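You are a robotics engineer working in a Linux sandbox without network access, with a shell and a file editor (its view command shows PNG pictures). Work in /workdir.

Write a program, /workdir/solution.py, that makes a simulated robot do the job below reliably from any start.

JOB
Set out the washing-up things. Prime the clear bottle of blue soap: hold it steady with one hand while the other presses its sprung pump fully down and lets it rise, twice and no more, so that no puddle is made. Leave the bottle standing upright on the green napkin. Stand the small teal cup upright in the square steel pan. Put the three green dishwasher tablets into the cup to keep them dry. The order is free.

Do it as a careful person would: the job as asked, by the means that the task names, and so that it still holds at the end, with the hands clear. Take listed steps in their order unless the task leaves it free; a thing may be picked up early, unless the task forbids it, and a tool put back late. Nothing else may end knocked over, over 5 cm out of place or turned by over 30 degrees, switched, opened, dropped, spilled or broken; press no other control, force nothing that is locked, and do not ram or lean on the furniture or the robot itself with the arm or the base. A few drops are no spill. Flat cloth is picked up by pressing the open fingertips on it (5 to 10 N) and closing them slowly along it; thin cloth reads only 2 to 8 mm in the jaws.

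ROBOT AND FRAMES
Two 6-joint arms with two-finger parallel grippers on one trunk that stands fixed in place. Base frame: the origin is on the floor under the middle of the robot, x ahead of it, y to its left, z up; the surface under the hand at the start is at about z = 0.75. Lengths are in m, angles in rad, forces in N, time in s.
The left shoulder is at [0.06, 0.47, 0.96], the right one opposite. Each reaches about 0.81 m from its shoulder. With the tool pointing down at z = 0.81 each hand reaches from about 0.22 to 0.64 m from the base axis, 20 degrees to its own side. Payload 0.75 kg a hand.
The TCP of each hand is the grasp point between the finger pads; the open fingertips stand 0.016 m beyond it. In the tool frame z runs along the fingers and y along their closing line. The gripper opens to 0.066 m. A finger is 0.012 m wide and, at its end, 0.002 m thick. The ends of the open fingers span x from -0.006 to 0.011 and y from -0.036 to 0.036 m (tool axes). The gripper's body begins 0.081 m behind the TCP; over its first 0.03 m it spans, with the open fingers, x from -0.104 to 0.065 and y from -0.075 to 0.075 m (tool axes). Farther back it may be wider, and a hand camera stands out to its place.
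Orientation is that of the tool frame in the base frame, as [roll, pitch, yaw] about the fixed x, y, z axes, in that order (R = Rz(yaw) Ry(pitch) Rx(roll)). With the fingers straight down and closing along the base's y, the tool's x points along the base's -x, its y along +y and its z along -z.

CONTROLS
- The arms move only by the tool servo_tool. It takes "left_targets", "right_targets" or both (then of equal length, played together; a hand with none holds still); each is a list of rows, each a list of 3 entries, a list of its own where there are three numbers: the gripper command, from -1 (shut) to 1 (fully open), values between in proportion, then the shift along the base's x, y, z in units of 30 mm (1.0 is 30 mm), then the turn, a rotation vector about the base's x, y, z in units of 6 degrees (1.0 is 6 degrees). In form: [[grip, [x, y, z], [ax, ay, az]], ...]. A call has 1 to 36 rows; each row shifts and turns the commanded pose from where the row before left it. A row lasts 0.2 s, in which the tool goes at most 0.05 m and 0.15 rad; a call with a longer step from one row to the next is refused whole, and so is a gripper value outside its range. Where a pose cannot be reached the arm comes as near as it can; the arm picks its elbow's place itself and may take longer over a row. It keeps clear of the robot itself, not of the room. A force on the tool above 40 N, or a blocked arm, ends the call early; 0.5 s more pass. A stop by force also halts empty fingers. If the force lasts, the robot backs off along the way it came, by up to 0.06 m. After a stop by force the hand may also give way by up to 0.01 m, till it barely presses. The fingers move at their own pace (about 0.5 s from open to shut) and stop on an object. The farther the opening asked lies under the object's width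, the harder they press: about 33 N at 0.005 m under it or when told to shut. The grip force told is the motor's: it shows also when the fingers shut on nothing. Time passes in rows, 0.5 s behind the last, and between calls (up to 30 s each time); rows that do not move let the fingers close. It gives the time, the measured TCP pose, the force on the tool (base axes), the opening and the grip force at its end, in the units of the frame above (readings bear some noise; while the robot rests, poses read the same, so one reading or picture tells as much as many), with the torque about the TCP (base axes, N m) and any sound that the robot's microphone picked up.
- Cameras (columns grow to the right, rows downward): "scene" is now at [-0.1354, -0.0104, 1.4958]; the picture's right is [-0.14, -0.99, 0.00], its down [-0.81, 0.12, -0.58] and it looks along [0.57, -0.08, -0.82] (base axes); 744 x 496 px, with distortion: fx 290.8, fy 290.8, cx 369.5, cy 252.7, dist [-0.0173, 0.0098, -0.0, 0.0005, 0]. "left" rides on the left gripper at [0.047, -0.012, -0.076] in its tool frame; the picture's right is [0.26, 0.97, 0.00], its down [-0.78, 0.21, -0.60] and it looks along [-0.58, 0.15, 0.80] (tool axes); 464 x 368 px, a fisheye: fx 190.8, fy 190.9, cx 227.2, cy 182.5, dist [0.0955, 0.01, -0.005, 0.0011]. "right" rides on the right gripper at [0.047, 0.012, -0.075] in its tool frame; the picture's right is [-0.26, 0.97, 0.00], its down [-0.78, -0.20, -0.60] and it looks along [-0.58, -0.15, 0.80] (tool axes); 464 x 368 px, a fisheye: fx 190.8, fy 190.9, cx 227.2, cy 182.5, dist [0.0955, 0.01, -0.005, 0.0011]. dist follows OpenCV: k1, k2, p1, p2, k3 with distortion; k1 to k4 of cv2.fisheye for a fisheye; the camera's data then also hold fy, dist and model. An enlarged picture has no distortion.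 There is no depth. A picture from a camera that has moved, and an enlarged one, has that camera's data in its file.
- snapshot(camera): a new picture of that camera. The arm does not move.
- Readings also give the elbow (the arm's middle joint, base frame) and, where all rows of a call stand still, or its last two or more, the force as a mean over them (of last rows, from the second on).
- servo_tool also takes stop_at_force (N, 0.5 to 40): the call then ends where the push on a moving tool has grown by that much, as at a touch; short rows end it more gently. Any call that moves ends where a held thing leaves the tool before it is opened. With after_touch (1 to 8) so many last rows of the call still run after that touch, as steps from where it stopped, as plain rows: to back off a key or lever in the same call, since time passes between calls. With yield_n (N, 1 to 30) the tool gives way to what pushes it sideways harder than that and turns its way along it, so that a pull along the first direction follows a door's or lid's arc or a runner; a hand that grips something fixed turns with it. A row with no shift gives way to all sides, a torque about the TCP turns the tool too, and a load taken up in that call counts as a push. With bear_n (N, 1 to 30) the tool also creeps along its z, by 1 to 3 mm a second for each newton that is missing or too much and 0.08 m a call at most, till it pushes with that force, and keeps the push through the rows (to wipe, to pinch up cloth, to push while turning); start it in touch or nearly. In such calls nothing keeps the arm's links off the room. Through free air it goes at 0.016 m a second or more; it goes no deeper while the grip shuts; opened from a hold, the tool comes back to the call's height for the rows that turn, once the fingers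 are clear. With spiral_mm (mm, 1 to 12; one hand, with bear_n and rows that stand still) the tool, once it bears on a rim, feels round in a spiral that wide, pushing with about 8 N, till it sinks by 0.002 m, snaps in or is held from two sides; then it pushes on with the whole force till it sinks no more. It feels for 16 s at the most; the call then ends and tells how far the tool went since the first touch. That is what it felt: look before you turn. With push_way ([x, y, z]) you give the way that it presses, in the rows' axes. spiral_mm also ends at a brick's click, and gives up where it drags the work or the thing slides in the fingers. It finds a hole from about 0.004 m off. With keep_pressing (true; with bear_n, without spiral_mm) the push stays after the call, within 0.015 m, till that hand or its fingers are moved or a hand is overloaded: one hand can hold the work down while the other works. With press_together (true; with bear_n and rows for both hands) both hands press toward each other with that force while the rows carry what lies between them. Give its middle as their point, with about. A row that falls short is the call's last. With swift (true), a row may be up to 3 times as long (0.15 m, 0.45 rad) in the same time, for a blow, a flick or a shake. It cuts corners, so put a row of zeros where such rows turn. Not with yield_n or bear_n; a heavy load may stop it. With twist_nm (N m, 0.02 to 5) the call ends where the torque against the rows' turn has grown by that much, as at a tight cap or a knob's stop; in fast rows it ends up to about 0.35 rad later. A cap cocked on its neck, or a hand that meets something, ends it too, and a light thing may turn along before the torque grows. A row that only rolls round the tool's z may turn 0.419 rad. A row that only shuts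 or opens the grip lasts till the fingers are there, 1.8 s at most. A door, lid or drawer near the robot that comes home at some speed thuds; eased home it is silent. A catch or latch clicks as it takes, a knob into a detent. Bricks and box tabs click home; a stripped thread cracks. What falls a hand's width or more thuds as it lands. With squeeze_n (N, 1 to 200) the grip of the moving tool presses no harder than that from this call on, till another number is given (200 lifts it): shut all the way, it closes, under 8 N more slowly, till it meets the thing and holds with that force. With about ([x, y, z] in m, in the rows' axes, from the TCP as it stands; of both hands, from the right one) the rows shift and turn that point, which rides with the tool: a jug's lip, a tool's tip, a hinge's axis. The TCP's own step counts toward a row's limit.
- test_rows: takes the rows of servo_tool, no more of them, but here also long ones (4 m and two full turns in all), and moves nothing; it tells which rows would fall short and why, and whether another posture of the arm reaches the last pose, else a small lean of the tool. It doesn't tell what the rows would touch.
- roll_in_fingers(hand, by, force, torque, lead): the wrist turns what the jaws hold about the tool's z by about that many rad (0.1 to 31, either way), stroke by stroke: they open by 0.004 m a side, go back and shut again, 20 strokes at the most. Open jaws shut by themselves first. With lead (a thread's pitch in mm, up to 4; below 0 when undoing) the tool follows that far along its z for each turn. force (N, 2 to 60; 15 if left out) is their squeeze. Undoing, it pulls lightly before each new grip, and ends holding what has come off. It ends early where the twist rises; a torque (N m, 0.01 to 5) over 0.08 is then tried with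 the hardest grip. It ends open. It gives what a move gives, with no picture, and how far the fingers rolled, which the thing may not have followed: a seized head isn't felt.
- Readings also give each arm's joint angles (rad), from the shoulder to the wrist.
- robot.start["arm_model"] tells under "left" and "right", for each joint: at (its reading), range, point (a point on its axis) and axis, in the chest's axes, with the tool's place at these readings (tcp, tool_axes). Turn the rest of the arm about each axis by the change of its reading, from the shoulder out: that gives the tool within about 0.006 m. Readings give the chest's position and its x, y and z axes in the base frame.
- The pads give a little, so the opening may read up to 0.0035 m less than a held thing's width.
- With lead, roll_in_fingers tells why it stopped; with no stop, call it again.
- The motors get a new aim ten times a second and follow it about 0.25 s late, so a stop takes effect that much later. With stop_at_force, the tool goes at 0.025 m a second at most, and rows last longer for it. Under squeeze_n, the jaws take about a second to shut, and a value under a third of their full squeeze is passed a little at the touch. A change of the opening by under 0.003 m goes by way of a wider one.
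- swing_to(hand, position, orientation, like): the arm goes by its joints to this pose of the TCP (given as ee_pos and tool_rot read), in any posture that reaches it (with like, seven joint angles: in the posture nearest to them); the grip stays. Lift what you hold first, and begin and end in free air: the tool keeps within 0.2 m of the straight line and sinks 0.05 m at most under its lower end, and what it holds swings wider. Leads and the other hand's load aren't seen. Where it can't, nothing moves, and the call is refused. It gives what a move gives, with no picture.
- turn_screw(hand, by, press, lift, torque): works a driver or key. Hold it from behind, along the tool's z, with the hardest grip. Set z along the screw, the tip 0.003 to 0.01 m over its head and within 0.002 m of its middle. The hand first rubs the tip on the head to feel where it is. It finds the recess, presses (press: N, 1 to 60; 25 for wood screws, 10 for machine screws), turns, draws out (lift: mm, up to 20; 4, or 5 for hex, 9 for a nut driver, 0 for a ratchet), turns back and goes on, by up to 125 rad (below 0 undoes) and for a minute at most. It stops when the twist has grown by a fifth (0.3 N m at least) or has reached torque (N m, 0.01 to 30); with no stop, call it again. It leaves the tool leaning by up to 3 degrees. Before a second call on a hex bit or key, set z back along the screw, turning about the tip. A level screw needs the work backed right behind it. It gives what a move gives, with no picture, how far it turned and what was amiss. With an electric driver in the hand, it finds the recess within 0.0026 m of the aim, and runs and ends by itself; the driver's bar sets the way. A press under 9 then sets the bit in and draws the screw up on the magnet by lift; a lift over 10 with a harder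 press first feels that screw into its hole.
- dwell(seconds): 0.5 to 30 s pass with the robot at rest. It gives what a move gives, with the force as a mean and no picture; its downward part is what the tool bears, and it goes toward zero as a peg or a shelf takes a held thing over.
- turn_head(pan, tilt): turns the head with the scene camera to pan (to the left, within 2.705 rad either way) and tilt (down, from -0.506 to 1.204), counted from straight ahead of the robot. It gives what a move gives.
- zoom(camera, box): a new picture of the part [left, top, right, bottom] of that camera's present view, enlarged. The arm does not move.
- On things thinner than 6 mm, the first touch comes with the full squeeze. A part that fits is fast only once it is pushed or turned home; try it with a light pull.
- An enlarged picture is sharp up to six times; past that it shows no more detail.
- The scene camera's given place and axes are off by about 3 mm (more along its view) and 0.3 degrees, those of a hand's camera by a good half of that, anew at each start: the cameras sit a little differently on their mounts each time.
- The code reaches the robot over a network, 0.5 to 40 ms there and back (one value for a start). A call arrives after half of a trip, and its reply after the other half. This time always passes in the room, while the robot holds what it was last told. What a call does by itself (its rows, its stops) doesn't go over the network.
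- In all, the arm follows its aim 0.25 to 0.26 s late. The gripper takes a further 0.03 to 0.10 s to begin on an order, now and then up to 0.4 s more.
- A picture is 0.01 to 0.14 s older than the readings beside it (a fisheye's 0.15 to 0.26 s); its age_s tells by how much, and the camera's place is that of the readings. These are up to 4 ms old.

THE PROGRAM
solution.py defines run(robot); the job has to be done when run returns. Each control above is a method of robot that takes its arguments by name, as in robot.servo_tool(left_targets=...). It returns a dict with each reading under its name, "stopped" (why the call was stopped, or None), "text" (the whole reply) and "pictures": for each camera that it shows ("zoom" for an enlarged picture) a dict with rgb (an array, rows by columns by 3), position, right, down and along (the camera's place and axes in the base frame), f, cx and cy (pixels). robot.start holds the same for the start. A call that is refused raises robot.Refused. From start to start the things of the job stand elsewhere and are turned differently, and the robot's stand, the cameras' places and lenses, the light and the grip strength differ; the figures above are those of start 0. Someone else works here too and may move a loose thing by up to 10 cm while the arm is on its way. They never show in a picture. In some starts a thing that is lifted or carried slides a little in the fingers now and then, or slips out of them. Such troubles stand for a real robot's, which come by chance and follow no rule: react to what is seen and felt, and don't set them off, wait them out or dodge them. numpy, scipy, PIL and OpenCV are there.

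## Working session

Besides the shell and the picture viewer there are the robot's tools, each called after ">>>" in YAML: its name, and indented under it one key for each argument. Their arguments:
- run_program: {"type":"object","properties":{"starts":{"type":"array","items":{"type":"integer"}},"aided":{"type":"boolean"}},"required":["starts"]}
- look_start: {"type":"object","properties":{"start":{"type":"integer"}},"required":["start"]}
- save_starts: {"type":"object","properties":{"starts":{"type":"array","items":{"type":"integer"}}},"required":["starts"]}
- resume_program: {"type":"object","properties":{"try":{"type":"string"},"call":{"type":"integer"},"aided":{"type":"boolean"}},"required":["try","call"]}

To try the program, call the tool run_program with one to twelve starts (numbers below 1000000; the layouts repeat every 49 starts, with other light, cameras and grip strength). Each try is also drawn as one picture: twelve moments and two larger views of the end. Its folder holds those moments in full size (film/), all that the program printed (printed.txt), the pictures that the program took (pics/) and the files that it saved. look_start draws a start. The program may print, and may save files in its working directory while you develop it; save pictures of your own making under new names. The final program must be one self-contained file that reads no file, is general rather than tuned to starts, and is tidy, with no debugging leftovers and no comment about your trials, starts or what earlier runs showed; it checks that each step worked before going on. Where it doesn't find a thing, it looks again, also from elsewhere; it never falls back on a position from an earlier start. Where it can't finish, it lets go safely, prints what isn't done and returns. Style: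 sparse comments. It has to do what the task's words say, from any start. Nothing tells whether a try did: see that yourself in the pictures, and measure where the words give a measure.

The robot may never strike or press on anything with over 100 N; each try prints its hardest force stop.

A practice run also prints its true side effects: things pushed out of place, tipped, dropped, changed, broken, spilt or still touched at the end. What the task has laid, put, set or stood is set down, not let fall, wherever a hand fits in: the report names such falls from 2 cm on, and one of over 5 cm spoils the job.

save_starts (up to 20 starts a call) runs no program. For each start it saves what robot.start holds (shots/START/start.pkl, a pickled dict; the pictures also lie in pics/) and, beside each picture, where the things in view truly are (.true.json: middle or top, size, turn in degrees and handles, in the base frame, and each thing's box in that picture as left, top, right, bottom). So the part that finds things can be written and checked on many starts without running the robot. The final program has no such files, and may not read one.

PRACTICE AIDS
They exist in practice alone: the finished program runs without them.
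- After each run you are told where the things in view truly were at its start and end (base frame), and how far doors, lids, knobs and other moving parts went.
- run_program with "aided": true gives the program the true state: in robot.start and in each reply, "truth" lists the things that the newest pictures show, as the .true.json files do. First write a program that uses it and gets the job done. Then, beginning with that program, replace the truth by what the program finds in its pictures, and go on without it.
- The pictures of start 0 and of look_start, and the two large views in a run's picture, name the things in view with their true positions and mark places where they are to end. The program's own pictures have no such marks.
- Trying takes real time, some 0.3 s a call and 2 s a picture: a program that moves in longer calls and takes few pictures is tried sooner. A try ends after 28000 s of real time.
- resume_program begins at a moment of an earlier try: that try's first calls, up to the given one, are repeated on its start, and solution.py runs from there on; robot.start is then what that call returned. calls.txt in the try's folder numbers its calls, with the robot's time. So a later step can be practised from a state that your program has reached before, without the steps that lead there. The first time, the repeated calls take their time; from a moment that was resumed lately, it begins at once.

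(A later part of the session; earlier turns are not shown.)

>>> run_program:
  starts: [5000,5001,5002,5003,5004,5005,5006,5007,5008,5009,5010,5011]

```text
start 5000: the program ran to its end; ended at 276 s after 265 calls; force stops 0; side effects: none; picture: runs/097_start5000/film.png
truly, at the start (base frame, m): hand soap bottle middle [0.385, -0.018, 0.828], turned 156.0 degrees; hand soap pump middle [0.387, -0.014, 0.928], slid to -0.0 (shut 0.0, open 0.013); green napkin middle [0.52, -0.26, 0.75], its own corners [[0.647, -0.091, 0.75], [0.35, -0.133, 0.75], [0.392, -0.43, 0.75], [0.689, -0.388, 0.75]], 100% lying open; brush cup middle [0.4, 0.25, 0.788], turned 180.0 degrees; cakepan top [0.55, 0.14, 0.754], turned 180.0 degrees; dishwasher tablet middle [0.26, 0.149, 0.758], turned 43.0 degrees; dishwasher tablet middle [0.283, 0.063, 0.758], turned 88.0 degrees; dishwasher tablet middle [0.416, 0.104, 0.758], turned -82.0 degrees; bunch of keys middle [0.4, -0.28, 0.754], turned -150.0 degrees; cake pan middle [0.55, 0.14, 0.772], turned 180.0 degrees
truly, at the end (base frame, m): hand soap bottle middle [0.524, -0.263, 0.829], turned 90.0 degrees; hand soap pump middle [0.528, -0.263, 0.929], slid to -0.0 (shut 0.0, open 0.013); green napkin middle [0.521, -0.26, 0.75], its own corners [[0.648, -0.091, 0.75], [0.354, -0.137, 0.75], [0.392, -0.429, 0.75], [0.689, -0.388, 0.75]], 100% lying open; brush cup middle [0.513, 0.17, 0.792], turned -176.0 degrees; cakepan top [0.55, 0.14, 0.754], turned 180.0 degrees; dishwasher tablet middle [0.512, 0.168, 0.782], turned 131.0 degrees; dishwasher tablet middle [0.514, 0.172, 0.766], turned 143.0 degrees; dishwasher tablet middle [0.513, 0.173, 0.798], turned -35.0 degrees; bunch of keys middle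 [0.402, -0.281, 0.754], turned -151.0 degrees
truly, parts that move: hand soap pump slides from 0 (shut) to 13 (open) mm: -0 at the start, -0 to 13 on the way, -0 at the end
Looking again: the tablet is not where it was.
Done.

start 5001: the program ran to its end; ended at 295 s after 271 calls; force stops 0; side effects: none; picture: runs/097_start5001/film.png
truly, at the start (base frame, m): hand soap bottle middle [0.375, -0.015, 0.828], turned 168.0 degrees; hand soap pump middle [0.376, -0.011, 0.928], slid to -0.0 (shut 0.0, open 0.013); green napkin middle [0.52, -0.26, 0.75], its own corners [[0.647, -0.091, 0.75], [0.35, -0.133, 0.75], [0.392, -0.43, 0.75], [0.689, -0.388, 0.75]], 100% lying open; brush cup middle [0.4, 0.25, 0.788], turned 180.0 degrees; cakepan top [0.55, 0.14, 0.754], turned 180.0 degrees; dishwasher tablet middle [0.289, 0.13, 0.758], turned 31.0 degrees; dishwasher tablet middle [0.294, 0.032, 0.758], turned -157.0 degrees; dishwasher tablet middle [0.502, -0.029, 0.758], turned -138.0 degrees; bunch of keys middle [0.4, -0.28, 0.754], turned -150.0 degrees
truly, at the end (base frame, m): hand soap bottle middle [0.528, -0.258, 0.829], turned 89.0 degrees; hand soap pump middle [0.532, -0.258, 0.929], slid to -0.0 (shut 0.0, open 0.013); green napkin middle [0.519, -0.26, 0.75], its own corners [[0.647, -0.091, 0.75], [0.35, -0.133, 0.75], [0.392, -0.43, 0.75], [0.689, -0.388, 0.75]], 100% lying open; brush cup middle [0.52, 0.156, 0.792], turned 175.0 degrees; cakepan top [0.55, 0.14, 0.754], turned 180.0 degrees; dishwasher tablet middle [0.519, 0.156, 0.766], turned -45.0 degrees; dishwasher tablet middle [0.518, 0.157, 0.782], turned 138.0 degrees; dishwasher tablet middle [0.519, 0.158, 0.798], turned 144.0 degrees; bunch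 of keys middle [0.4, -0.28, 0.754], turned -150.0 degrees
truly, parts that move: hand soap pump slides from 0 (shut) to 13 (open) mm: -0 at the start, -0 to 13 on the way, -0 at the end
Done.

start 5002: the program ran to its end; ended at 288 s after 278 calls; force stops 0; side effects: none; picture: runs/097_start5002/film.png
truly, at the start (base frame, m): hand soap bottle middle [0.47, -0.032, 0.828], turned -51.0 degrees; hand soap pump middle [0.467, -0.035, 0.928], slid to -0.0 (shut 0.0, open 0.013); green napkin middle [0.52, -0.26, 0.75], its own corners [[0.647, -0.091, 0.75], [0.35, -0.133, 0.75], [0.392, -0.43, 0.75], [0.689, -0.388, 0.75]], 100% lying open; brush cup middle [0.4, 0.25, 0.788], turned 180.0 degrees; cakepan top [0.55, 0.14, 0.754], turned 180.0 degrees; dishwasher tablet middle [0.415, 0.129, 0.758], turned -78.0 degrees; dishwasher tablet middle [0.248, 0.19, 0.758], turned -55.0 degrees; dishwasher tablet middle [0.354, -0.022, 0.758], turned 134.0 degrees; bunch of keys middle [0.4, -0.28, 0.754], turned -150.0 degrees
truly, at the end (base frame, m): hand soap bottle middle [0.519, -0.264, 0.829], turned 10.0 degrees; hand soap pump middle [0.52, -0.268, 0.929], slid to -0.0 (shut 0.0, open 0.013); green napkin middle [0.52, -0.261, 0.75], its own corners [[0.647, -0.091, 0.75], [0.351, -0.133, 0.75], [0.392, -0.43, 0.75], [0.689, -0.388, 0.75]], 100% lying open; brush cup middle [0.512, 0.165, 0.792], turned 175.0 degrees; cakepan top [0.55, 0.14, 0.754], turned 180.0 degrees; dishwasher tablet middle [0.511, 0.168, 0.798], turned -28.0 degrees; dishwasher tablet middle [0.513, 0.167, 0.766], turned -45.0 degrees; dishwasher tablet middle [0.514, 0.164, 0.782], turned 150.0 degrees; bunch of keys middle [0.4, -0.28, 0.754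], turned -150.0 degrees
truly, parts that move: hand soap pump slides from 0 (shut) to 13 (open) mm: -0 at the start, -0 to 13 on the way, -0 at the end
Done.

start 5003: the program ran to its end; ended at 253 s after 239 calls; force stops 0; side effects: none; picture: runs/097_start5003/film.png
truly, at the start (base frame, m): hand soap bottle middle [0.399, 0.015, 0.828], turned -96.0 degrees; hand soap pump middle [0.395, 0.015, 0.928], slid to -0.0 (shut 0.0, open 0.013); green napkin middle [0.52, -0.21, 0.75], its own corners [[0.647, -0.041, 0.75], [0.35, -0.083, 0.75], [0.392, -0.38, 0.75], [0.689, -0.338, 0.75]], 100% lying open; brush cup middle [0.4, 0.3, 0.788], turned 180.0 degrees; cakepan top [0.55, 0.19, 0.754], turned 180.0 degrees; dishwasher tablet middle [0.279, 0.187, 0.758], turned 17.0 degrees; dishwasher tablet middle [0.29, 0.023, 0.758], turned 107.0 degrees; dishwasher tablet middle [0.413, 0.09, 0.758], turned -170.0 degrees; cake pan middle [0.55, 0.19, 0.772], turned 180.0 degrees; bunch of keys middle [0.4, -0.23, 0.754], turned -150.0 degrees
truly, at the end (base frame, m): hand soap bottle middle [0.518, -0.214, 0.829], turned 11.0 degrees; hand soap pump middle [0.519, -0.218, 0.929], slid to -0.0 (shut 0.0, open 0.013); green napkin middle [0.52, -0.21, 0.75], its own corners [[0.647, -0.041, 0.75], [0.35, -0.083, 0.75], [0.392, -0.379, 0.75], [0.689, -0.338, 0.75]], 100% lying open; brush cup middle [0.535, 0.198, 0.792], turned 179.0 degrees; cakepan top [0.55, 0.19, 0.754], turned 180.0 degrees; dishwasher tablet middle [0.536, 0.196, 0.782], turned -15.0 degrees; dishwasher tablet middle [0.535, 0.197, 0.766], turned 166.0 degrees; dishwasher tablet middle [0.537, 0.202, 0.798], turned -14.0 degrees; bunch of keys middle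 [0.4, -0.23, 0.754], turned -150.0 degrees
truly, parts that move: hand soap pump slides from 0 (shut) to 13 (open) mm: -0 at the start, -0 to 13 on the way, -0 at the end
Done.

start 5004: the program ran to its end; ended at 323 s after 296 calls; force stops 0; side effects: none; picture: runs/097_start5004/film.png
truly, at the start (base frame, m): hand soap bottle middle [0.425, 0.062, 0.828], turned 179.0 degrees; hand soap pump middle [0.425, 0.066, 0.928], slid to -0.0 (shut 0.0, open 0.013); green napkin middle [0.57, -0.21, 0.75], its own corners [[0.697, -0.041, 0.75], [0.4, -0.083, 0.75], [0.442, -0.379, 0.75], [0.739, -0.338, 0.75]], 100% lying open; brush cup middle [0.45, 0.3, 0.788], turned 180.0 degrees; cakepan top [0.6, 0.19, 0.754], turned -180.0 degrees; dishwasher tablet middle [0.358, 0.191, 0.758], turned 137.0 degrees; dishwasher tablet middle [0.341, 0.091, 0.758], turned -57.0 degrees; dishwasher tablet middle [0.565, 0.052, 0.758], turned -157.0 degrees; bunch of keys middle [0.45, -0.23, 0.754], turned -150.0 degrees; cake pan middle [0.6, 0.19, 0.772], turned -180.0 degrees
truly, at the end (base frame, m): hand soap bottle middle [0.572, -0.218, 0.829], turned 110.0 degrees; hand soap pump middle [0.576, -0.217, 0.929], slid to -0.0 (shut 0.0, open 0.013); green napkin middle [0.572, -0.211, 0.75], its own corners [[0.695, -0.041, 0.75], [0.416, -0.087, 0.75], [0.441, -0.377, 0.75], [0.738, -0.338, 0.75]], 100% lying open; brush cup middle [0.56, 0.207, 0.792], turned 175.0 degrees; cakepan top [0.6, 0.19, 0.754], turned 180.0 degrees; dishwasher tablet middle [0.561, 0.21, 0.766], turned 168.0 degrees; dishwasher tablet middle [0.558, 0.208, 0.782], turned -15.0 degrees; dishwasher tablet middle [0.558, 0.209, 0.798], turned 158.0 degrees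; bunch of keys middle [0.455, -0.228, 0.754], turned -152.0 degrees
truly, parts that move: hand soap pump slides from 0 (shut) to 13 (open) mm: -0 at the start, -0 to 13 on the way, -0 at the end
Done.

start 5005: the program ran to its end; ended at 289 s after 266 calls; force stops 0; side effects: none; picture: runs/097_start5005/film.png
truly, at the start (base frame, m): hand soap bottle middle [0.483, -0.078, 0.828], turned -4.0 degrees; hand soap pump middle [0.483, -0.082, 0.928], slid to -0.0 (shut 0.0, open 0.013); green napkin middle [0.519, -0.31, 0.75], its own corners [[0.647, -0.141, 0.75], [0.35, -0.183, 0.75], [0.392, -0.48, 0.75], [0.689, -0.438, 0.75]], 100% lying open; brush cup middle [0.4, 0.2, 0.788], turned 180.0 degrees; cakepan top [0.55, 0.09, 0.754], turned 180.0 degrees; dishwasher tablet middle [0.305, 0.084, 0.758], turned -133.0 degrees; dishwasher tablet middle [0.415, 0.028, 0.758], turned 96.0 degrees; dishwasher tablet middle [0.365, -0.047, 0.758], turned -116.0 degrees; cake pan middle [0.55, 0.09, 0.772], turned 180.0 degrees; bunch of keys middle [0.4, -0.33, 0.754], turned -150.0 degrees
truly, at the end (base frame, m): hand soap bottle middle [0.512, -0.305, 0.829], turned 7.0 degrees; hand soap pump middle [0.513, -0.309, 0.929], slid to -0.0 (shut 0.0, open 0.013); green napkin middle [0.519, -0.311, 0.75], its own corners [[0.647, -0.141, 0.75], [0.35, -0.183, 0.75], [0.392, -0.479, 0.75], [0.689, -0.438, 0.75]], 100% lying open; brush cup middle [0.506, 0.115, 0.792], turned -176.0 degrees; cakepan top [0.55, 0.09, 0.754], turned 180.0 degrees; dishwasher tablet middle [0.505, 0.114, 0.766], turned -35.0 degrees; dishwasher tablet middle [0.504, 0.114, 0.798], turned 147.0 degrees; dishwasher tablet middle [0.506, 0.113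, 0.782], turned 8.0 degrees; bunch of keys middle [0.4, -0.33, 0.754], turned -150.0 degrees
truly, parts that move: hand soap pump slides from 0 (shut) to 13 (open) mm: -0 at the start, -0 to 13 on the way, -0 at the end
Done.

start 5006: the program ran to its end; ended at 244 s after 234 calls; force stops 0; side effects: none; picture: runs/097_start5006/film.png
truly, at the start (base frame, m): hand soap bottle middle [0.487, -0.03, 0.828], turned 36.0 degrees; hand soap pump middle [0.489, -0.033, 0.928], slid to -0.0 (shut 0.0, open 0.013); green napkin middle [0.52, -0.26, 0.75], its own corners [[0.647, -0.091, 0.75], [0.35, -0.133, 0.75], [0.392, -0.43, 0.75], [0.689, -0.388, 0.75]], 100% lying open; brush cup middle [0.4, 0.25, 0.788], turned 180.0 degrees; cakepan top [0.55, 0.14, 0.754], turned 180.0 degrees; dishwasher tablet middle [0.408, 0.12, 0.758], turned 76.0 degrees; dishwasher tablet middle [0.365, 0.03, 0.758], turned 171.0 degrees; dishwasher tablet middle [0.357, -0.02, 0.758], turned 148.0 degrees; bunch of keys middle [0.4, -0.28, 0.754], turned -150.0 degrees; cake pan middle [0.55, 0.14, 0.772], turned 180.0 degrees
truly, at the end (base frame, m): hand soap bottle middle [0.516, -0.259, 0.829], turned 10.0 degrees; hand soap pump middle [0.516, -0.263, 0.929], slid to -0.0 (shut 0.0, open 0.013); green napkin middle [0.519, -0.26, 0.75], its own corners [[0.647, -0.091, 0.75], [0.35, -0.133, 0.75], [0.392, -0.429, 0.75], [0.689, -0.388, 0.75]], 100% lying open; brush cup middle [0.511, 0.168, 0.792], turned -177.0 degrees; cakepan top [0.55, 0.14, 0.754], turned 180.0 degrees; dishwasher tablet middle [0.514, 0.165, 0.798], turned 145.0 degrees; dishwasher tablet middle [0.511, 0.166, 0.766], turned -59.0 degrees; dishwasher tablet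 middle [0.513, 0.168, 0.782], turned 169.0 degrees; bunch of keys middle [0.4, -0.28, 0.754], turned -150.0 degrees
truly, parts that move: hand soap pump slides from 0 (shut) to 13 (open) mm: -0 at the start, -0 to 13 on the way, -0 at the end
Done.

start 5007: the program ran to its end; ended at 282 s after 271 calls; force stops 0; side effects: none; picture: runs/097_start5007/film.png
truly, at the start (base frame, m): hand soap bottle middle [0.461, -0.039, 0.828], turned -84.0 degrees; hand soap pump middle [0.457, -0.04, 0.928], slid to -0.0 (shut 0.0, open 0.013); green napkin middle [0.57, -0.26, 0.75], its own corners [[0.697, -0.091, 0.75], [0.4, -0.133, 0.75], [0.442, -0.43, 0.75], [0.739, -0.388, 0.75]], 100% lying open; brush cup middle [0.45, 0.25, 0.788], turned 180.0 degrees; cakepan top [0.6, 0.14, 0.754], turned 180.0 degrees; dishwasher tablet middle [0.434, 0.141, 0.758], turned 46.0 degrees; dishwasher tablet middle [0.346, -0.038, 0.758], turned -76.0 degrees; dishwasher tablet middle [0.38, 0.052, 0.758], turned 163.0 degrees; bunch of keys middle [0.45, -0.28, 0.754], turned -150.0 degrees
truly, at the end (base frame, m): hand soap bottle middle [0.574, -0.258, 0.829], turned -29.0 degrees; hand soap pump middle [0.572, -0.261, 0.929], slid to -0.0 (shut 0.0, open 0.013); green napkin middle [0.57, -0.26, 0.75], its own corners [[0.697, -0.091, 0.75], [0.401, -0.133, 0.75], [0.442, -0.43, 0.75], [0.739, -0.388, 0.75]], 100% lying open; brush cup middle [0.574, 0.155, 0.792], turned -133.0 degrees; cakepan top [0.6, 0.14, 0.754], turned 180.0 degrees; dishwasher tablet middle [0.576, 0.156, 0.766], turned -156.0 degrees; dishwasher tablet middle [0.571, 0.155, 0.798], turned 27.0 degrees; dishwasher tablet middle [0.575, 0.155, 0.782], turned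 -157.0 degrees; bunch of keys middle [0.45, -0.28, 0.754], turned -150.0 degrees
truly, parts that move: hand soap pump slides from 0 (shut) to 13 (open) mm: -0 at the start, -0 to 13 on the way, -0 at the end
Done.

start 5008: the program ran to its end; ended at 242 s after 243 calls; force stops 0; side effects: none; picture: runs/097_start5008/film.png
truly, at the start (base frame, m): hand soap bottle middle [0.476, -0.089, 0.828], turned 19.0 degrees; hand soap pump middle [0.477, -0.093, 0.928], slid to -0.0 (shut 0.0, open 0.013); green napkin middle [0.569, -0.31, 0.75], its own corners [[0.697, -0.141, 0.75], [0.4, -0.183, 0.75], [0.442, -0.48, 0.75], [0.739, -0.438, 0.75]], 100% lying open; brush cup middle [0.45, 0.2, 0.788], turned 180.0 degrees; cakepan top [0.6, 0.09, 0.754], turned 180.0 degrees; dishwasher tablet middle [0.354, 0.078, 0.758], turned 8.0 degrees; dishwasher tablet middle [0.313, 0.139, 0.758], turned 85.0 degrees; dishwasher tablet middle [0.377, 0.006, 0.758], turned 148.0 degrees
truly, at the end (base frame, m): hand soap bottle middle [0.566, -0.301, 0.829], turned -9.0 degrees; hand soap pump middle [0.565, -0.305, 0.929], slid to -0.0 (shut 0.0, open 0.013); green napkin middle [0.569, -0.31, 0.75], its own corners [[0.697, -0.141, 0.75], [0.4, -0.183, 0.75], [0.442, -0.479, 0.75], [0.739, -0.438, 0.75]], 100% lying open; brush cup middle [0.554, 0.119, 0.792], turned -129.0 degrees; cakepan top [0.6, 0.09, 0.754], turned 180.0 degrees; dishwasher tablet middle [0.554, 0.119, 0.782], turned -173.0 degrees; dishwasher tablet middle [0.556, 0.118, 0.766], turned -169.0 degrees; dishwasher tablet middle [0.553, 0.118, 0.798], turned -155.0 degrees; bunch of keys middle [0.45, -0.33, 0.754], turned -150.0 degrees
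truly, parts that move: hand soap pump slides from 0 (shut) to 13 (open) mm: -0 at the start, -0 to 13 on the way, -0 at the end
Done.

start 5009: the program ran to its end; ended at 282 s after 267 calls; force stops 0; side effects: none; picture: runs/097_start5009/film.png
truly, at the start (base frame, m): hand soap bottle middle [0.585, 0.024, 0.828], turned 84.0 degrees; hand soap pump middle [0.589, 0.023, 0.928], slid to -0.0 (shut 0.0, open 0.013); green napkin middle [0.52, -0.21, 0.75], its own corners [[0.647, -0.041, 0.75], [0.35, -0.083, 0.75], [0.392, -0.38, 0.75], [0.689, -0.338, 0.75]], 100% lying open; brush cup middle [0.4, 0.3, 0.788], turned 180.0 degrees; cakepan top [0.55, 0.19, 0.754], turned 180.0 degrees; dishwasher tablet middle [0.311, 0.179, 0.758], turned -110.0 degrees; dishwasher tablet middle [0.326, 0.015, 0.758], turned 101.0 degrees; dishwasher tablet middle [0.418, 0.061, 0.758], turned -72.0 degrees; cake pan middle [0.55, 0.19, 0.772], turned 180.0 degrees
truly, at the end (base frame, m): hand soap bottle middle [0.515, -0.202, 0.829], turned -11.0 degrees; hand soap pump middle [0.514, -0.206, 0.929], slid to -0.0 (shut 0.0, open 0.013); green napkin middle [0.519, -0.21, 0.75], its own corners [[0.646, -0.041, 0.75], [0.353, -0.083, 0.75], [0.392, -0.38, 0.75], [0.689, -0.338, 0.75]], 100% lying open; brush cup middle [0.549, 0.19, 0.792], turned 173.0 degrees; cakepan top [0.55, 0.19, 0.754], turned 180.0 degrees; dishwasher tablet middle [0.547, 0.188, 0.766], turned -30.0 degrees; dishwasher tablet middle [0.546, 0.191, 0.782], turned 156.0 degrees; dishwasher tablet middle [0.546, 0.192, 0.798], turned -22.0 degrees; bunch of keys middle [0.4, -0.23, 0.754], turned -150.0 degrees
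truly, parts that move: hand soap pump slides from 0 (shut) to 13 (open) mm: -0 at the start, -0 to 13 on the way, -0 at the end
Done.

start 5010: the program ran to its end; ended at 285 s after 272 calls; force stops 0; side effects: none; picture: runs/097_start5010/film.png
truly, at the start (base frame, m): hand soap bottle middle [0.5, -0.05, 0.828], turned 180.0 degrees; hand soap pump middle [0.5, -0.046, 0.928], slid to -0.0 (shut 0.0, open 0.013); green napkin middle [0.57, -0.26, 0.75], its own corners [[0.697, -0.091, 0.75], [0.4, -0.133, 0.75], [0.442, -0.43, 0.75], [0.739, -0.388, 0.75]], 100% lying open; brush cup middle [0.45, 0.25, 0.788], turned 180.0 degrees; cakepan top [0.6, 0.14, 0.754], turned 180.0 degrees; dishwasher tablet middle [0.314, 0.108, 0.758], turned 16.0 degrees; dishwasher tablet middle [0.287, 0.014, 0.758], turned 132.0 degrees; dishwasher tablet middle [0.414, 0.017, 0.758], turned 170.0 degrees; bunch of keys middle [0.45, -0.28, 0.754], turned -150.0 degrees
truly, at the end (base frame, m): hand soap bottle middle [0.566, -0.254, 0.829], turned -10.0 degrees; hand soap pump middle [0.565, -0.258, 0.929], slid to -0.0 (shut 0.0, open 0.013); green napkin middle [0.569, -0.26, 0.75], its own corners [[0.695, -0.09, 0.75], [0.401, -0.134, 0.75], [0.442, -0.429, 0.75], [0.739, -0.388, 0.75]], 100% lying open; brush cup middle [0.568, 0.155, 0.792], turned -135.0 degrees; cakepan top [0.6, 0.14, 0.754], turned 180.0 degrees; dishwasher tablet middle [0.57, 0.154, 0.766], turned 45.0 degrees; dishwasher tablet middle [0.568, 0.156, 0.782], turned -154.0 degrees; dishwasher tablet middle [0.567, 0.152, 0.798], turned -150.0 degrees; bunch of keys middle [0.45, -0.28, 0.754], turned -150.0 degrees
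truly, parts that move: hand soap pump slides from 0 (shut) to 13 (open) mm: -0 at the start, -0 to 13 on the way, -0 at the end
Done.

start 5011: the program ran to its end; ended at 281 s after 260 calls; force stops 0; side effects: none; picture: runs/097_start5011/film.png
truly, at the start (base frame, m): hand soap bottle middle [0.5, 0.0, 0.828], turned 180.0 degrees; hand soap pump middle [0.5, 0.004, 0.928], slid to -0.0 (shut 0.0, open 0.013); green napkin middle [0.57, -0.21, 0.75], its own corners [[0.697, -0.041, 0.75], [0.4, -0.083, 0.75], [0.442, -0.38, 0.75], [0.739, -0.338, 0.75]], 100% lying open; brush cup middle [0.45, 0.3, 0.788], turned 180.0 degrees; cakepan top [0.6, 0.19, 0.754], turned 180.0 degrees; dishwasher tablet middle [0.419, 0.112, 0.758], turned 170.0 degrees; dishwasher tablet middle [0.318, 0.052, 0.758], turned 35.0 degrees; dishwasher tablet middle [0.353, 0.116, 0.758], turned 93.0 degrees; bunch of keys middle [0.45, -0.23, 0.754], turned -150.0 degrees
truly, at the end (base frame, m): hand soap bottle middle [0.575, -0.207, 0.829], turned 109.0 degrees; hand soap pump middle [0.579, -0.205, 0.929], slid to -0.0 (shut 0.0, open 0.013); green napkin middle [0.57, -0.211, 0.75], its own corners [[0.698, -0.042, 0.75], [0.402, -0.085, 0.75], [0.442, -0.379, 0.75], [0.739, -0.338, 0.75]], 100% lying open; brush cup middle [0.557, 0.217, 0.792], turned 177.0 degrees; cakepan top [0.6, 0.19, 0.754], turned 180.0 degrees; dishwasher tablet middle [0.557, 0.217, 0.798], turned -40.0 degrees; dishwasher tablet middle [0.559, 0.216, 0.766], turned 156.0 degrees; dishwasher tablet middle [0.557, 0.218, 0.782], turned 137.0 degrees; bunch of keys middle [0.45, -0.231, 0.754], turned -150.0 degrees
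truly, parts that move: hand soap pump slides from 0 (shut) to 13 (open) mm: -0 at the start, -0 to 13 on the way, -0 at the end
Looking again: the tablet is not where it was.
Done.
```

View /workdir/runs/097_start5004/film.png

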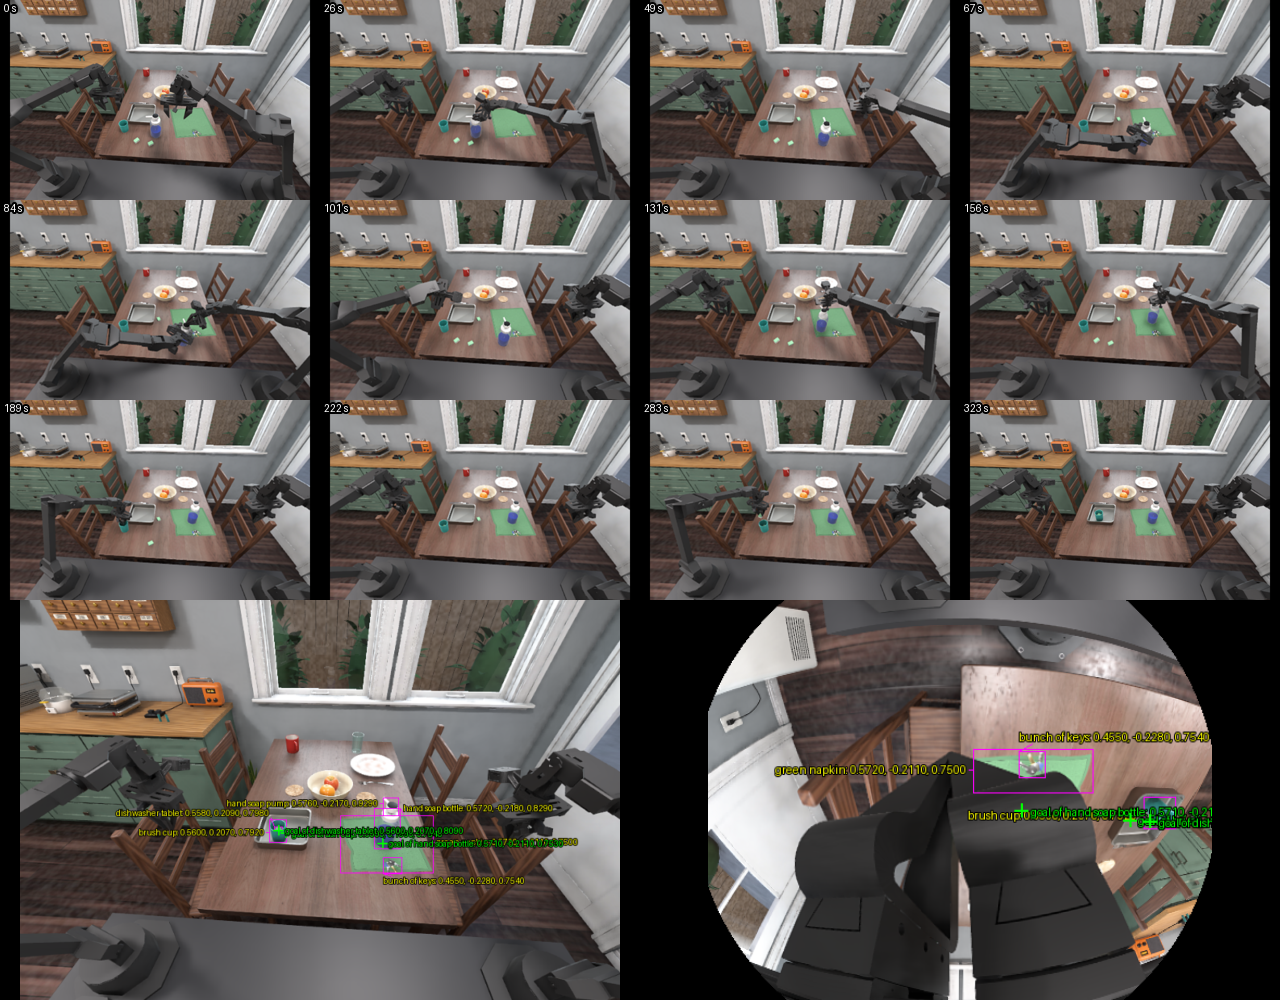

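>>> run_program:
  starts: [5012,5013,5014,5015,5016,5017,5018,5019,5020,5021,5022,5023]

```text
start 5012: the program ran to its end; ended at 255 s after 242 calls; force stops 0; side effects: none; picture: runs/098_start5012/film.png
truly, at the start (base frame, m): hand soap bottle middle [0.476, -0.044, 0.828], turned 7.0 degrees; hand soap pump middle [0.476, -0.048, 0.928], slid to -0.0 (shut 0.0, open 0.013); green napkin middle [0.57, -0.26, 0.75], its own corners [[0.697, -0.091, 0.75], [0.4, -0.133, 0.75], [0.442, -0.43, 0.75], [0.739, -0.388, 0.75]], 100% lying open; brush cup middle [0.45, 0.25, 0.788], turned 180.0 degrees; cakepan top [0.6, 0.14, 0.754], turned 180.0 degrees; dishwasher tablet middle [0.393, 0.127, 0.758], turned -110.0 degrees; dishwasher tablet middle [0.34, -0.042, 0.758], turned 36.0 degrees; dishwasher tablet middle [0.339, 0.088, 0.758], turned 138.0 degrees; bunch of keys middle [0.45, -0.28, 0.754], turned -150.0 degrees
truly, at the end (base frame, m): hand soap bottle middle [0.577, -0.257, 0.829], turned -10.0 degrees; hand soap pump middle [0.577, -0.261, 0.929], slid to -0.0 (shut 0.0, open 0.013); green napkin middle [0.569, -0.26, 0.75], its own corners [[0.697, -0.091, 0.75], [0.4, -0.133, 0.75], [0.442, -0.429, 0.75], [0.739, -0.388, 0.75]], 100% lying open; brush cup middle [0.559, 0.161, 0.792], turned 180.0 degrees; cakepan top [0.6, 0.14, 0.754], turned 180.0 degrees; dishwasher tablet middle [0.561, 0.16, 0.766], turned -15.0 degrees; dishwasher tablet middle [0.561, 0.163, 0.798], turned -18.0 degrees; dishwasher tablet middle [0.557, 0.162, 0.782], turned 163.0 degrees; bunch of keys middle [0.45, -0.28, 0.754], turned -150.0 degrees
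truly, parts that move: hand soap pump slides from 0 (shut) to 13 (open) mm: -0 at the start, -0 to 13 on the way, -0 at the end
Done.

start 5013: the program ran to its end; ended at 307 s after 280 calls; force stops 0; side effects: none; picture: runs/098_start5013/film.png
truly, at the start (base frame, m): hand soap bottle middle [0.559, -0.034, 0.828], turned -167.0 degrees; hand soap pump middle [0.558, -0.03, 0.928], slid to -0.0 (shut 0.0, open 0.013); green napkin middle [0.52, -0.26, 0.75], its own corners [[0.647, -0.091, 0.75], [0.35, -0.133, 0.75], [0.392, -0.429, 0.75], [0.689, -0.388, 0.75]], 100% lying open; brush cup middle [0.4, 0.25, 0.788], turned 180.0 degrees; cakepan top [0.55, 0.14, 0.754], turned -180.0 degrees; dishwasher tablet middle [0.337, 0.07, 0.758], turned -171.0 degrees; dishwasher tablet middle [0.287, 0.011, 0.758], turned -82.0 degrees; dishwasher tablet middle [0.363, -0.012, 0.758], turned -176.0 degrees; cake pan middle [0.55, 0.14, 0.772], turned -180.0 degrees
truly, at the end (base frame, m): hand soap bottle middle [0.524, -0.265, 0.829], turned 89.0 degrees; hand soap pump middle [0.528, -0.265, 0.929], slid to -0.0 (shut 0.0, open 0.013); green napkin middle [0.52, -0.26, 0.75], its own corners [[0.647, -0.091, 0.75], [0.351, -0.134, 0.75], [0.392, -0.429, 0.75], [0.689, -0.388, 0.75]], 100% lying open; brush cup middle [0.51, 0.166, 0.792], turned -180.0 degrees; cakepan top [0.55, 0.14, 0.754], turned 180.0 degrees; dishwasher tablet middle [0.51, 0.167, 0.766], turned 137.0 degrees; dishwasher tablet middle [0.512, 0.171, 0.782], turned -29.0 degrees; dishwasher tablet middle [0.512, 0.168, 0.798], turned -52.0 degrees; bunch of keys middle [0.4, -0.28, 0.754], turned -150.0 degrees
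truly, parts that move: hand soap pump slides from 0 (shut) to 13 (open) mm: -0 at the start, -0 to 13 on the way, -0 at the end
Done.

start 5014: the program ran to its end; ended at 327 s after 292 calls; force stops 0; side effects: none; picture: runs/098_start5014/film.png
truly, at the start (base frame, m): hand soap bottle middle [0.583, 0.059, 0.828], turned 178.0 degrees; hand soap pump middle [0.583, 0.063, 0.928], slid to -0.0 (shut 0.0, open 0.013); green napkin middle [0.52, -0.16, 0.75], its own corners [[0.647, 0.009, 0.75], [0.35, -0.033, 0.75], [0.392, -0.33, 0.75], [0.689, -0.288, 0.75]], 100% lying open; brush cup middle [0.4, 0.35, 0.788], turned 180.0 degrees; cakepan top [0.55, 0.24, 0.754], turned 180.0 degrees; dishwasher tablet middle [0.335, 0.228, 0.758], turned -85.0 degrees; dishwasher tablet middle [0.244, 0.117, 0.758], turned -74.0 degrees; dishwasher tablet middle [0.336, 0.082, 0.758], turned 96.0 degrees; cake pan middle [0.55, 0.24, 0.772], turned 180.0 degrees
truly, at the end (base frame, m): hand soap bottle middle [0.544, -0.167, 0.829], turned 83.0 degrees; hand soap pump middle [0.548, -0.167, 0.929], slid to -0.0 (shut 0.0, open 0.013); green napkin middle [0.518, -0.161, 0.75], its own corners [[0.646, 0.008, 0.75], [0.352, -0.036, 0.75], [0.389, -0.33, 0.75], [0.686, -0.288, 0.75]], 100% lying open; brush cup middle [0.555, 0.25, 0.792], turned -176.0 degrees; cakepan top [0.55, 0.24, 0.754], turned 180.0 degrees; dishwasher tablet middle [0.556, 0.249, 0.782], turned 162.0 degrees; dishwasher tablet middle [0.555, 0.249, 0.766], turned -20.0 degrees; dishwasher tablet middle [0.558, 0.251, 0.798], turned -10.0 degrees; bunch of keys middle [0.4, -0.18, 0.754], turned -152.0 degrees
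truly, parts that move: hand soap pump slides from 0 (shut) to 13 (open) mm: -0 at the start, -0 to 13 on the way, -0 at the end
Looking again: the tablet is not where it was.
Done.

start 5015: the program ran to its end; ended at 245 s after 231 calls; force stops 0; side effects: none; picture: runs/098_start5015/film.png
truly, at the start (base frame, m): hand soap bottle middle [0.478, -0.038, 0.828], turned -94.0 degrees; hand soap pump middle [0.474, -0.038, 0.928], slid to -0.0 (shut 0.0, open 0.013); green napkin middle [0.57, -0.26, 0.75], its own corners [[0.697, -0.091, 0.75], [0.4, -0.133, 0.75], [0.442, -0.429, 0.75], [0.739, -0.388, 0.75]], 100% lying open; brush cup middle [0.45, 0.25, 0.788], turned 180.0 degrees; cakepan top [0.6, 0.14, 0.754], turned -180.0 degrees; dishwasher tablet middle [0.325, 0.123, 0.758], turned -61.0 degrees; dishwasher tablet middle [0.34, 0.048, 0.758], turned -27.0 degrees; dishwasher tablet middle [0.389, -0.011, 0.758], turned -78.0 degrees; bunch of keys middle [0.45, -0.28, 0.754], turned -150.0 degrees
truly, at the end (base frame, m): hand soap bottle middle [0.568, -0.261, 0.829], turned -10.0 degrees; hand soap pump middle [0.567, -0.265, 0.929], slid to -0.0 (shut 0.0, open 0.013); green napkin middle [0.57, -0.26, 0.75], its own corners [[0.697, -0.091, 0.75], [0.4, -0.133, 0.75], [0.442, -0.429, 0.75], [0.739, -0.388, 0.75]], 100% lying open; brush cup middle [0.569, 0.156, 0.792], turned -130.0 degrees; cakepan top [0.6, 0.14, 0.754], turned 180.0 degrees; dishwasher tablet middle [0.57, 0.156, 0.766], turned 34.0 degrees; dishwasher tablet middle [0.571, 0.157, 0.782], turned 31.0 degrees; dishwasher tablet middle [0.567, 0.156, 0.798], turned 34.0 degrees; bunch of keys middle [0.45, -0.28, 0.754], turned -150.0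 degrees
truly, parts that move: hand soap pump slides from 0 (shut) to 13 (open) mm: -0 at the start, -0 to 13 on the way, -0 at the end
Done.

start 5016: the program ran to its end; ended at 245 s after 245 calls; force stops 0; side effects: none; picture: runs/098_start5016/film.png
truly, at the start (base frame, m): hand soap bottle middle [0.498, -0.028, 0.828], turned 23.0 degrees; hand soap pump middle [0.5, -0.032, 0.928], slid to -0.0 (shut 0.0, open 0.013); green napkin middle [0.52, -0.26, 0.75], its own corners [[0.647, -0.091, 0.75], [0.35, -0.133, 0.75], [0.392, -0.429, 0.75], [0.689, -0.388, 0.75]], 100% lying open; brush cup middle [0.4, 0.25, 0.788], turned 180.0 degrees; cakepan top [0.55, 0.14, 0.754], turned -180.0 degrees; dishwasher tablet middle [0.402, 0.144, 0.758], turned 33.0 degrees; dishwasher tablet middle [0.326, 0.112, 0.758], turned 177.0 degrees; dishwasher tablet middle [0.377, -0.011, 0.758], turned -178.0 degrees; bunch of keys middle [0.4, -0.28, 0.754], turned -150.0 degrees; cake pan middle [0.55, 0.14, 0.772], turned -180.0 degrees
truly, at the end (base frame, m): hand soap bottle middle [0.518, -0.256, 0.829], turned 18.0 degrees; hand soap pump middle [0.519, -0.26, 0.929], slid to -0.0 (shut 0.0, open 0.013); green napkin middle [0.52, -0.26, 0.75], its own corners [[0.647, -0.091, 0.75], [0.35, -0.133, 0.75], [0.392, -0.429, 0.75], [0.689, -0.388, 0.75]], 100% lying open; brush cup middle [0.511, 0.17, 0.792], turned -179.0 degrees; cakepan top [0.55, 0.14, 0.754], turned 180.0 degrees; dishwasher tablet middle [0.511, 0.169, 0.782], turned 134.0 degrees; dishwasher tablet middle [0.512, 0.171, 0.766], turned 141.0 degrees; dishwasher tablet middle [0.514, 0.172, 0.798], turned -41.0 degrees; bunch of keys middle [0.4, -0.28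, 0.754], turned -150.0 degrees
truly, parts that move: hand soap pump slides from 0 (shut) to 13 (open) mm: -0 at the start, -0 to 13 on the way, -0 at the end
Done.

start 5017: the program ran to its end; ended at 247 s after 238 calls; force stops 0; side effects: none; picture: runs/098_start5017/film.png
truly, at the start (base frame, m): hand soap bottle middle [0.453, -0.027, 0.828], turned 83.0 degrees; hand soap pump middle [0.457, -0.027, 0.928], slid to -0.0 (shut 0.0, open 0.013); green napkin middle [0.52, -0.26, 0.75], its own corners [[0.647, -0.091, 0.75], [0.35, -0.133, 0.75], [0.392, -0.429, 0.75], [0.689, -0.388, 0.75]], 100% lying open; brush cup middle [0.4, 0.25, 0.788], turned 180.0 degrees; cakepan top [0.55, 0.14, 0.754], turned -180.0 degrees; dishwasher tablet middle [0.337, 0.14, 0.758], turned -84.0 degrees; dishwasher tablet middle [0.339, 0.062, 0.758], turned -103.0 degrees; dishwasher tablet middle [0.354, -0.019, 0.758], turned -55.0 degrees; cake pan middle [0.55, 0.14, 0.772], turned -180.0 degrees; bunch of keys middle [0.4, -0.28, 0.754], turned -150.0 degrees
truly, at the end (base frame, m): hand soap bottle middle [0.528, -0.261, 0.829], turned 110.0 degrees; hand soap pump middle [0.532, -0.259, 0.929], slid to -0.0 (shut 0.0, open 0.013); green napkin middle [0.52, -0.26, 0.75], its own corners [[0.647, -0.091, 0.75], [0.35, -0.133, 0.75], [0.392, -0.429, 0.75], [0.689, -0.388, 0.75]], 100% lying open; brush cup middle [0.511, 0.171, 0.792], turned -176.0 degrees; cakepan top [0.55, 0.14, 0.754], turned -180.0 degrees; dishwasher tablet middle [0.508, 0.172, 0.766], turned -36.0 degrees; dishwasher tablet middle [0.509, 0.173, 0.782], turned -37.0 degrees; dishwasher tablet middle [0.509, 0.172, 0.798], turned -30.0 degrees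; bunch of keys middle [0.4, -0.28, 0.754], turned -150.0 degrees
truly, parts that move: hand soap pump slides from 0 (shut) to 13 (open) mm: -0 at the start, -0 to 13 on the way, -0 at the end
Done.

start 5018: the program ran to its end; ended at 282 s after 278 calls; force stops 0; side effects: none; picture: runs/098_start5018/film.png
truly, at the start (base frame, m): hand soap bottle middle [0.467, 0.037, 0.828], turned 90.0 degrees; hand soap pump middle [0.471, 0.037, 0.928], slid to -0.0 (shut 0.0, open 0.013); green napkin middle [0.52, -0.21, 0.75], its own corners [[0.647, -0.041, 0.75], [0.35, -0.083, 0.75], [0.392, -0.38, 0.75], [0.689, -0.338, 0.75]], 100% lying open; brush cup middle [0.4, 0.3, 0.788], turned 180.0 degrees; cakepan top [0.55, 0.19, 0.754], turned 180.0 degrees; dishwasher tablet middle [0.413, 0.173, 0.758], turned 35.0 degrees; dishwasher tablet middle [0.371, -0.015, 0.758], turned -79.0 degrees; dishwasher tablet middle [0.35, 0.054, 0.758], turned 39.0 degrees; bunch of keys middle [0.4, -0.23, 0.754], turned -150.0 degrees; cake pan middle [0.55, 0.19, 0.772], turned 180.0 degrees
truly, at the end (base frame, m): hand soap bottle middle [0.512, -0.216, 0.829], turned 12.0 degrees; hand soap pump middle [0.513, -0.22, 0.929], slid to -0.0 (shut 0.0, open 0.013); green napkin middle [0.52, -0.21, 0.75], its own corners [[0.647, -0.041, 0.75], [0.35, -0.083, 0.75], [0.392, -0.379, 0.75], [0.689, -0.338, 0.75]], 100% lying open; brush cup middle [0.533, 0.198, 0.792], turned 180.0 degrees; cakepan top [0.55, 0.19, 0.754], turned 180.0 degrees; dishwasher tablet middle [0.533, 0.199, 0.798], turned -177.0 degrees; dishwasher tablet middle [0.531, 0.198, 0.782], turned -23.0 degrees; dishwasher tablet middle [0.533, 0.2, 0.766], turned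 -18.0 degrees; bunch of keys middle [0.4, -0.23, 0.754], turned -150.0 degrees
truly, parts that move: hand soap pump slides from 0 (shut) to 13 (open) mm: -0 at the start, -0 to 13 on the way, -0 at the end
Done.

start 5019: the program ran to its end; ended at 295 s after 274 calls; force stops 0; side effects: none; picture: runs/098_start5019/film.png
truly, at the start (base frame, m): hand soap bottle middle [0.483, -0.035, 0.828], turned -89.0 degrees; hand soap pump middle [0.479, -0.035, 0.928], slid to -0.0 (shut 0.0, open 0.013); green napkin middle [0.52, -0.26, 0.75], its own corners [[0.647, -0.091, 0.75], [0.35, -0.133, 0.75], [0.392, -0.43, 0.75], [0.689, -0.388, 0.75]], 100% lying open; brush cup middle [0.4, 0.25, 0.788], turned 180.0 degrees; cakepan top [0.55, 0.14, 0.754], turned 180.0 degrees; dishwasher tablet middle [0.363, 0.14, 0.758], turned 86.0 degrees; dishwasher tablet middle [0.333, 0.066, 0.758], turned 32.0 degrees; dishwasher tablet middle [0.389, 0.025, 0.758], turned 169.0 degrees; bunch of keys middle [0.4, -0.28, 0.754], turned -150.0 degrees; cake pan middle [0.55, 0.14, 0.772], turned 180.0 degrees
truly, at the end (base frame, m): hand soap bottle middle [0.514, -0.249, 0.829], turned 13.0 degrees; hand soap pump middle [0.515, -0.253, 0.929], slid to -0.0 (shut 0.0, open 0.013); green napkin middle [0.519, -0.26, 0.75], its own corners [[0.647, -0.091, 0.75], [0.35, -0.133, 0.75], [0.392, -0.429, 0.75], [0.689, -0.388, 0.75]], 100% lying open; brush cup middle [0.507, 0.165, 0.792], turned -178.0 degrees; cakepan top [0.55, 0.14, 0.754], turned 180.0 degrees; dishwasher tablet middle [0.505, 0.168, 0.766], turned -36.0 degrees; dishwasher tablet middle [0.504, 0.167, 0.782], turned 150.0 degrees; dishwasher tablet middle [0.504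, 0.168, 0.798], turned 144.0 degrees; bunch of keys middle [0.4, -0.28, 0.754], turned -150.0 degrees
truly, parts that move: hand soap pump slides from 0 (shut) to 13 (open) mm: -0 at the start, -0 to 13 on the way, -0 at the end
Done.

start 5020: the program ran to its end; ended at 307 s after 287 calls; force stops 0; side effects: none; picture: runs/098_start5020/film.png
truly, at the start (base frame, m): hand soap bottle middle [0.543, 0.01, 0.828], turned -5.0 degrees; hand soap pump middle [0.543, 0.006, 0.928], slid to -0.0 (shut 0.0, open 0.013); green napkin middle [0.52, -0.21, 0.75], its own corners [[0.647, -0.041, 0.75], [0.35, -0.083, 0.75], [0.392, -0.38, 0.75], [0.689, -0.338, 0.75]], 100% lying open; brush cup middle [0.4, 0.3, 0.788], turned 180.0 degrees; cakepan top [0.55, 0.19, 0.754], turned 180.0 degrees; dishwasher tablet middle [0.417, 0.158, 0.758], turned 67.0 degrees; dishwasher tablet middle [0.314, 0.154, 0.758], turned 38.0 degrees; dishwasher tablet middle [0.321, 0.076, 0.758], turned -99.0 degrees; cake pan middle [0.55, 0.19, 0.772], turned 180.0 degrees; bunch of keys middle [0.4, -0.23, 0.754], turned -150.0 degrees
truly, at the end (base frame, m): hand soap bottle middle [0.529, -0.212, 0.829], turned 9.0 degrees; hand soap pump middle [0.529, -0.216, 0.929], slid to -0.0 (shut 0.0, open 0.013); green napkin middle [0.52, -0.21, 0.75], its own corners [[0.647, -0.041, 0.75], [0.351, -0.083, 0.75], [0.392, -0.38, 0.75], [0.689, -0.338, 0.75]], 100% lying open; brush cup middle [0.544, 0.19, 0.792], turned 177.0 degrees; cakepan top [0.55, 0.19, 0.754], turned 180.0 degrees; dishwasher tablet middle [0.542, 0.185, 0.798], turned 172.0 degrees; dishwasher tablet middle [0.545, 0.189, 0.782], turned 22.0 degrees; dishwasher tablet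 middle [0.542, 0.19, 0.766], turned -16.0 degrees; bunch of keys middle [0.4, -0.23, 0.754], turned -150.0 degrees
truly, parts that move: hand soap pump slides from 0 (shut) to 13 (open) mm: -0 at the start, -0 to 13 on the way, -0 at the end
Looking again: the bottle is not in the fingers.
Looking again: the tablet is not where it was.
Done.

start 5021: the program ran to its end; ended at 245 s after 234 calls; force stops 0; side effects: none; picture: runs/098_start5021/film.png
truly, at the start (base frame, m): hand soap bottle middle [0.393, -0.034, 0.828], turned 93.0 degrees; hand soap pump middle [0.397, -0.034, 0.928], slid to -0.0 (shut 0.0, open 0.013); green napkin middle [0.52, -0.26, 0.75], its own corners [[0.647, -0.091, 0.75], [0.35, -0.133, 0.75], [0.392, -0.43, 0.75], [0.689, -0.388, 0.75]], 100% lying open; brush cup middle [0.4, 0.25, 0.788], turned 180.0 degrees; cakepan top [0.55, 0.14, 0.754], turned 180.0 degrees; dishwasher tablet middle [0.37, 0.14, 0.758], turned -102.0 degrees; dishwasher tablet middle [0.292, 0.032, 0.758], turned -121.0 degrees; dishwasher tablet middle [0.409, 0.065, 0.758], turned -57.0 degrees; bunch of keys middle [0.4, -0.28, 0.754], turned -150.0 degrees
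truly, at the end (base frame, m): hand soap bottle middle [0.516, -0.261, 0.829], turned 89.0 degrees; hand soap pump middle [0.52, -0.262, 0.929], slid to -0.0 (shut 0.0, open 0.013); green napkin middle [0.519, -0.26, 0.75], its own corners [[0.647, -0.091, 0.75], [0.35, -0.133, 0.75], [0.392, -0.429, 0.75], [0.689, -0.388, 0.75]], 100% lying open; brush cup middle [0.51, 0.17, 0.792], turned -174.0 degrees; cakepan top [0.55, 0.14, 0.754], turned 180.0 degrees; dishwasher tablet middle [0.51, 0.173, 0.766], turned -25.0 degrees; dishwasher tablet middle [0.508, 0.172, 0.782], turned -21.0 degrees; dishwasher tablet middle [0.507, 0.172, 0.798], turned 156.0 degrees; bunch of keys middle [0.4, -0.28, 0.754], turned -150.0 degrees
truly, parts that move: hand soap pump slides from 0 (shut) to 13 (open) mm: -0 at the start, -0 to 13 on the way, -0 at the end
Done.

start 5022: the program ran to its end; ended at 244 s after 233 calls; force stops 0; side effects: none; picture: runs/098_start5022/film.png
truly, at the start (base frame, m): hand soap bottle middle [0.478, 0.032, 0.828], turned 87.0 degrees; hand soap pump middle [0.482, 0.032, 0.928], slid to -0.0 (shut 0.0, open 0.013); green napkin middle [0.57, -0.21, 0.75], its own corners [[0.697, -0.041, 0.75], [0.4, -0.083, 0.75], [0.442, -0.379, 0.75], [0.739, -0.338, 0.75]], 100% lying open; brush cup middle [0.45, 0.3, 0.788], turned 180.0 degrees; cakepan top [0.6, 0.19, 0.754], turned -180.0 degrees; dishwasher tablet middle [0.335, 0.196, 0.758], turned 84.0 degrees; dishwasher tablet middle [0.297, 0.024, 0.758], turned 116.0 degrees; dishwasher tablet middle [0.35, 0.095, 0.758], turned -42.0 degrees; cake pan middle [0.6, 0.19, 0.772], turned -180.0 degrees; bunch of keys middle [0.45, -0.23, 0.754], turned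 -150.0 degrees
truly, at the end (base frame, m): hand soap bottle middle [0.569, -0.219, 0.829], turned -13.0 degrees; hand soap pump middle [0.568, -0.223, 0.929], slid to -0.0 (shut 0.0, open 0.013); green napkin middle [0.57, -0.21, 0.75], its own corners [[0.697, -0.041, 0.75], [0.4, -0.083, 0.75], [0.443, -0.379, 0.75], [0.739, -0.337, 0.75]], 100% lying open; brush cup middle [0.557, 0.21, 0.792], turned 175.0 degrees; cakepan top [0.6, 0.19, 0.754], turned -180.0 degrees; dishwasher tablet middle [0.558, 0.212, 0.782], turned 152.0 degrees; dishwasher tablet middle [0.557, 0.214, 0.798], turned 162.0 degrees; dishwasher tablet middle [0.557, 0.209, 0.766], turned -23.0 degrees; bunch of keys middle [0.45, -0.23, 0.754], turned -150.0 degrees
truly, parts that move: hand soap pump slides from 0 (shut) to 13 (open) mm: -0 at the start, -0 to 13 on the way, -0 at the end
Done.

start 5023: the program ran to its end; ended at 278 s after 264 calls; force stops 0; side effects: brush cup tipped; brush cup was dropped, not set down; brush cup was let fall 5 cm into its place; picture: runs/098_start5023/film.png
truly, at the start (base frame, m): hand soap bottle middle [0.431, 0.033, 0.828], turned -92.0 degrees; hand soap pump middle [0.427, 0.033, 0.928], slid to -0.0 (shut 0.0, open 0.013); green napkin middle [0.52, -0.21, 0.75], its own corners [[0.647, -0.041, 0.75], [0.35, -0.083, 0.75], [0.392, -0.38, 0.75], [0.689, -0.338, 0.75]], 100% lying open; brush cup middle [0.4, 0.3, 0.788], turned 180.0 degrees; cakepan top [0.55, 0.19, 0.754], turned 180.0 degrees; dishwasher tablet middle [0.33, 0.093, 0.758], turned -27.0 degrees; dishwasher tablet middle [0.26, 0.143, 0.758], turned -127.0 degrees; dishwasher tablet middle [0.345, 0.166, 0.758], turned 82.0 degrees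; bunch of keys middle [0.4, -0.23, 0.754], turned -150.0 degrees; cake pan middle [0.55, 0.19, 0.772], turned 180.0 degrees
truly, at the end (base frame, m): hand soap bottle middle [0.514, -0.21, 0.829], turned 11.0 degrees; hand soap pump middle [0.514, -0.214, 0.929], slid to -0.0 (shut 0.0, open 0.013); green napkin middle [0.52, -0.21, 0.75], its own corners [[0.647, -0.041, 0.75], [0.35, -0.083, 0.75], [0.392, -0.379, 0.75], [0.689, -0.338, 0.75]], 100% lying open; brush cup middle [0.52, 0.247, 0.783], turned 96.0 degrees; cakepan top [0.55, 0.19, 0.754], turned 180.0 degrees; dishwasher tablet middle [0.505, 0.249, 0.779], turned -103.0 degrees; dishwasher tablet middle [0.607, 0.246, 0.762], turned -71.0 degrees; dishwasher tablet middle [0.535, 0.25, 0.777], turned 93.0 degrees; bunch of keys middle [0.4, -0.23, 0.754], turned -150.0 degrees
truly, parts that move: hand soap pump slides from 0 (shut) to 13 (open) mm: -0 at the start, -0 to 13 on the way, -0 at the end
Looking again: the left arm was stopped: stopped in row 5 (left hand): the held thing left the tool; the commanded pose is now the measured one.
Done.
```

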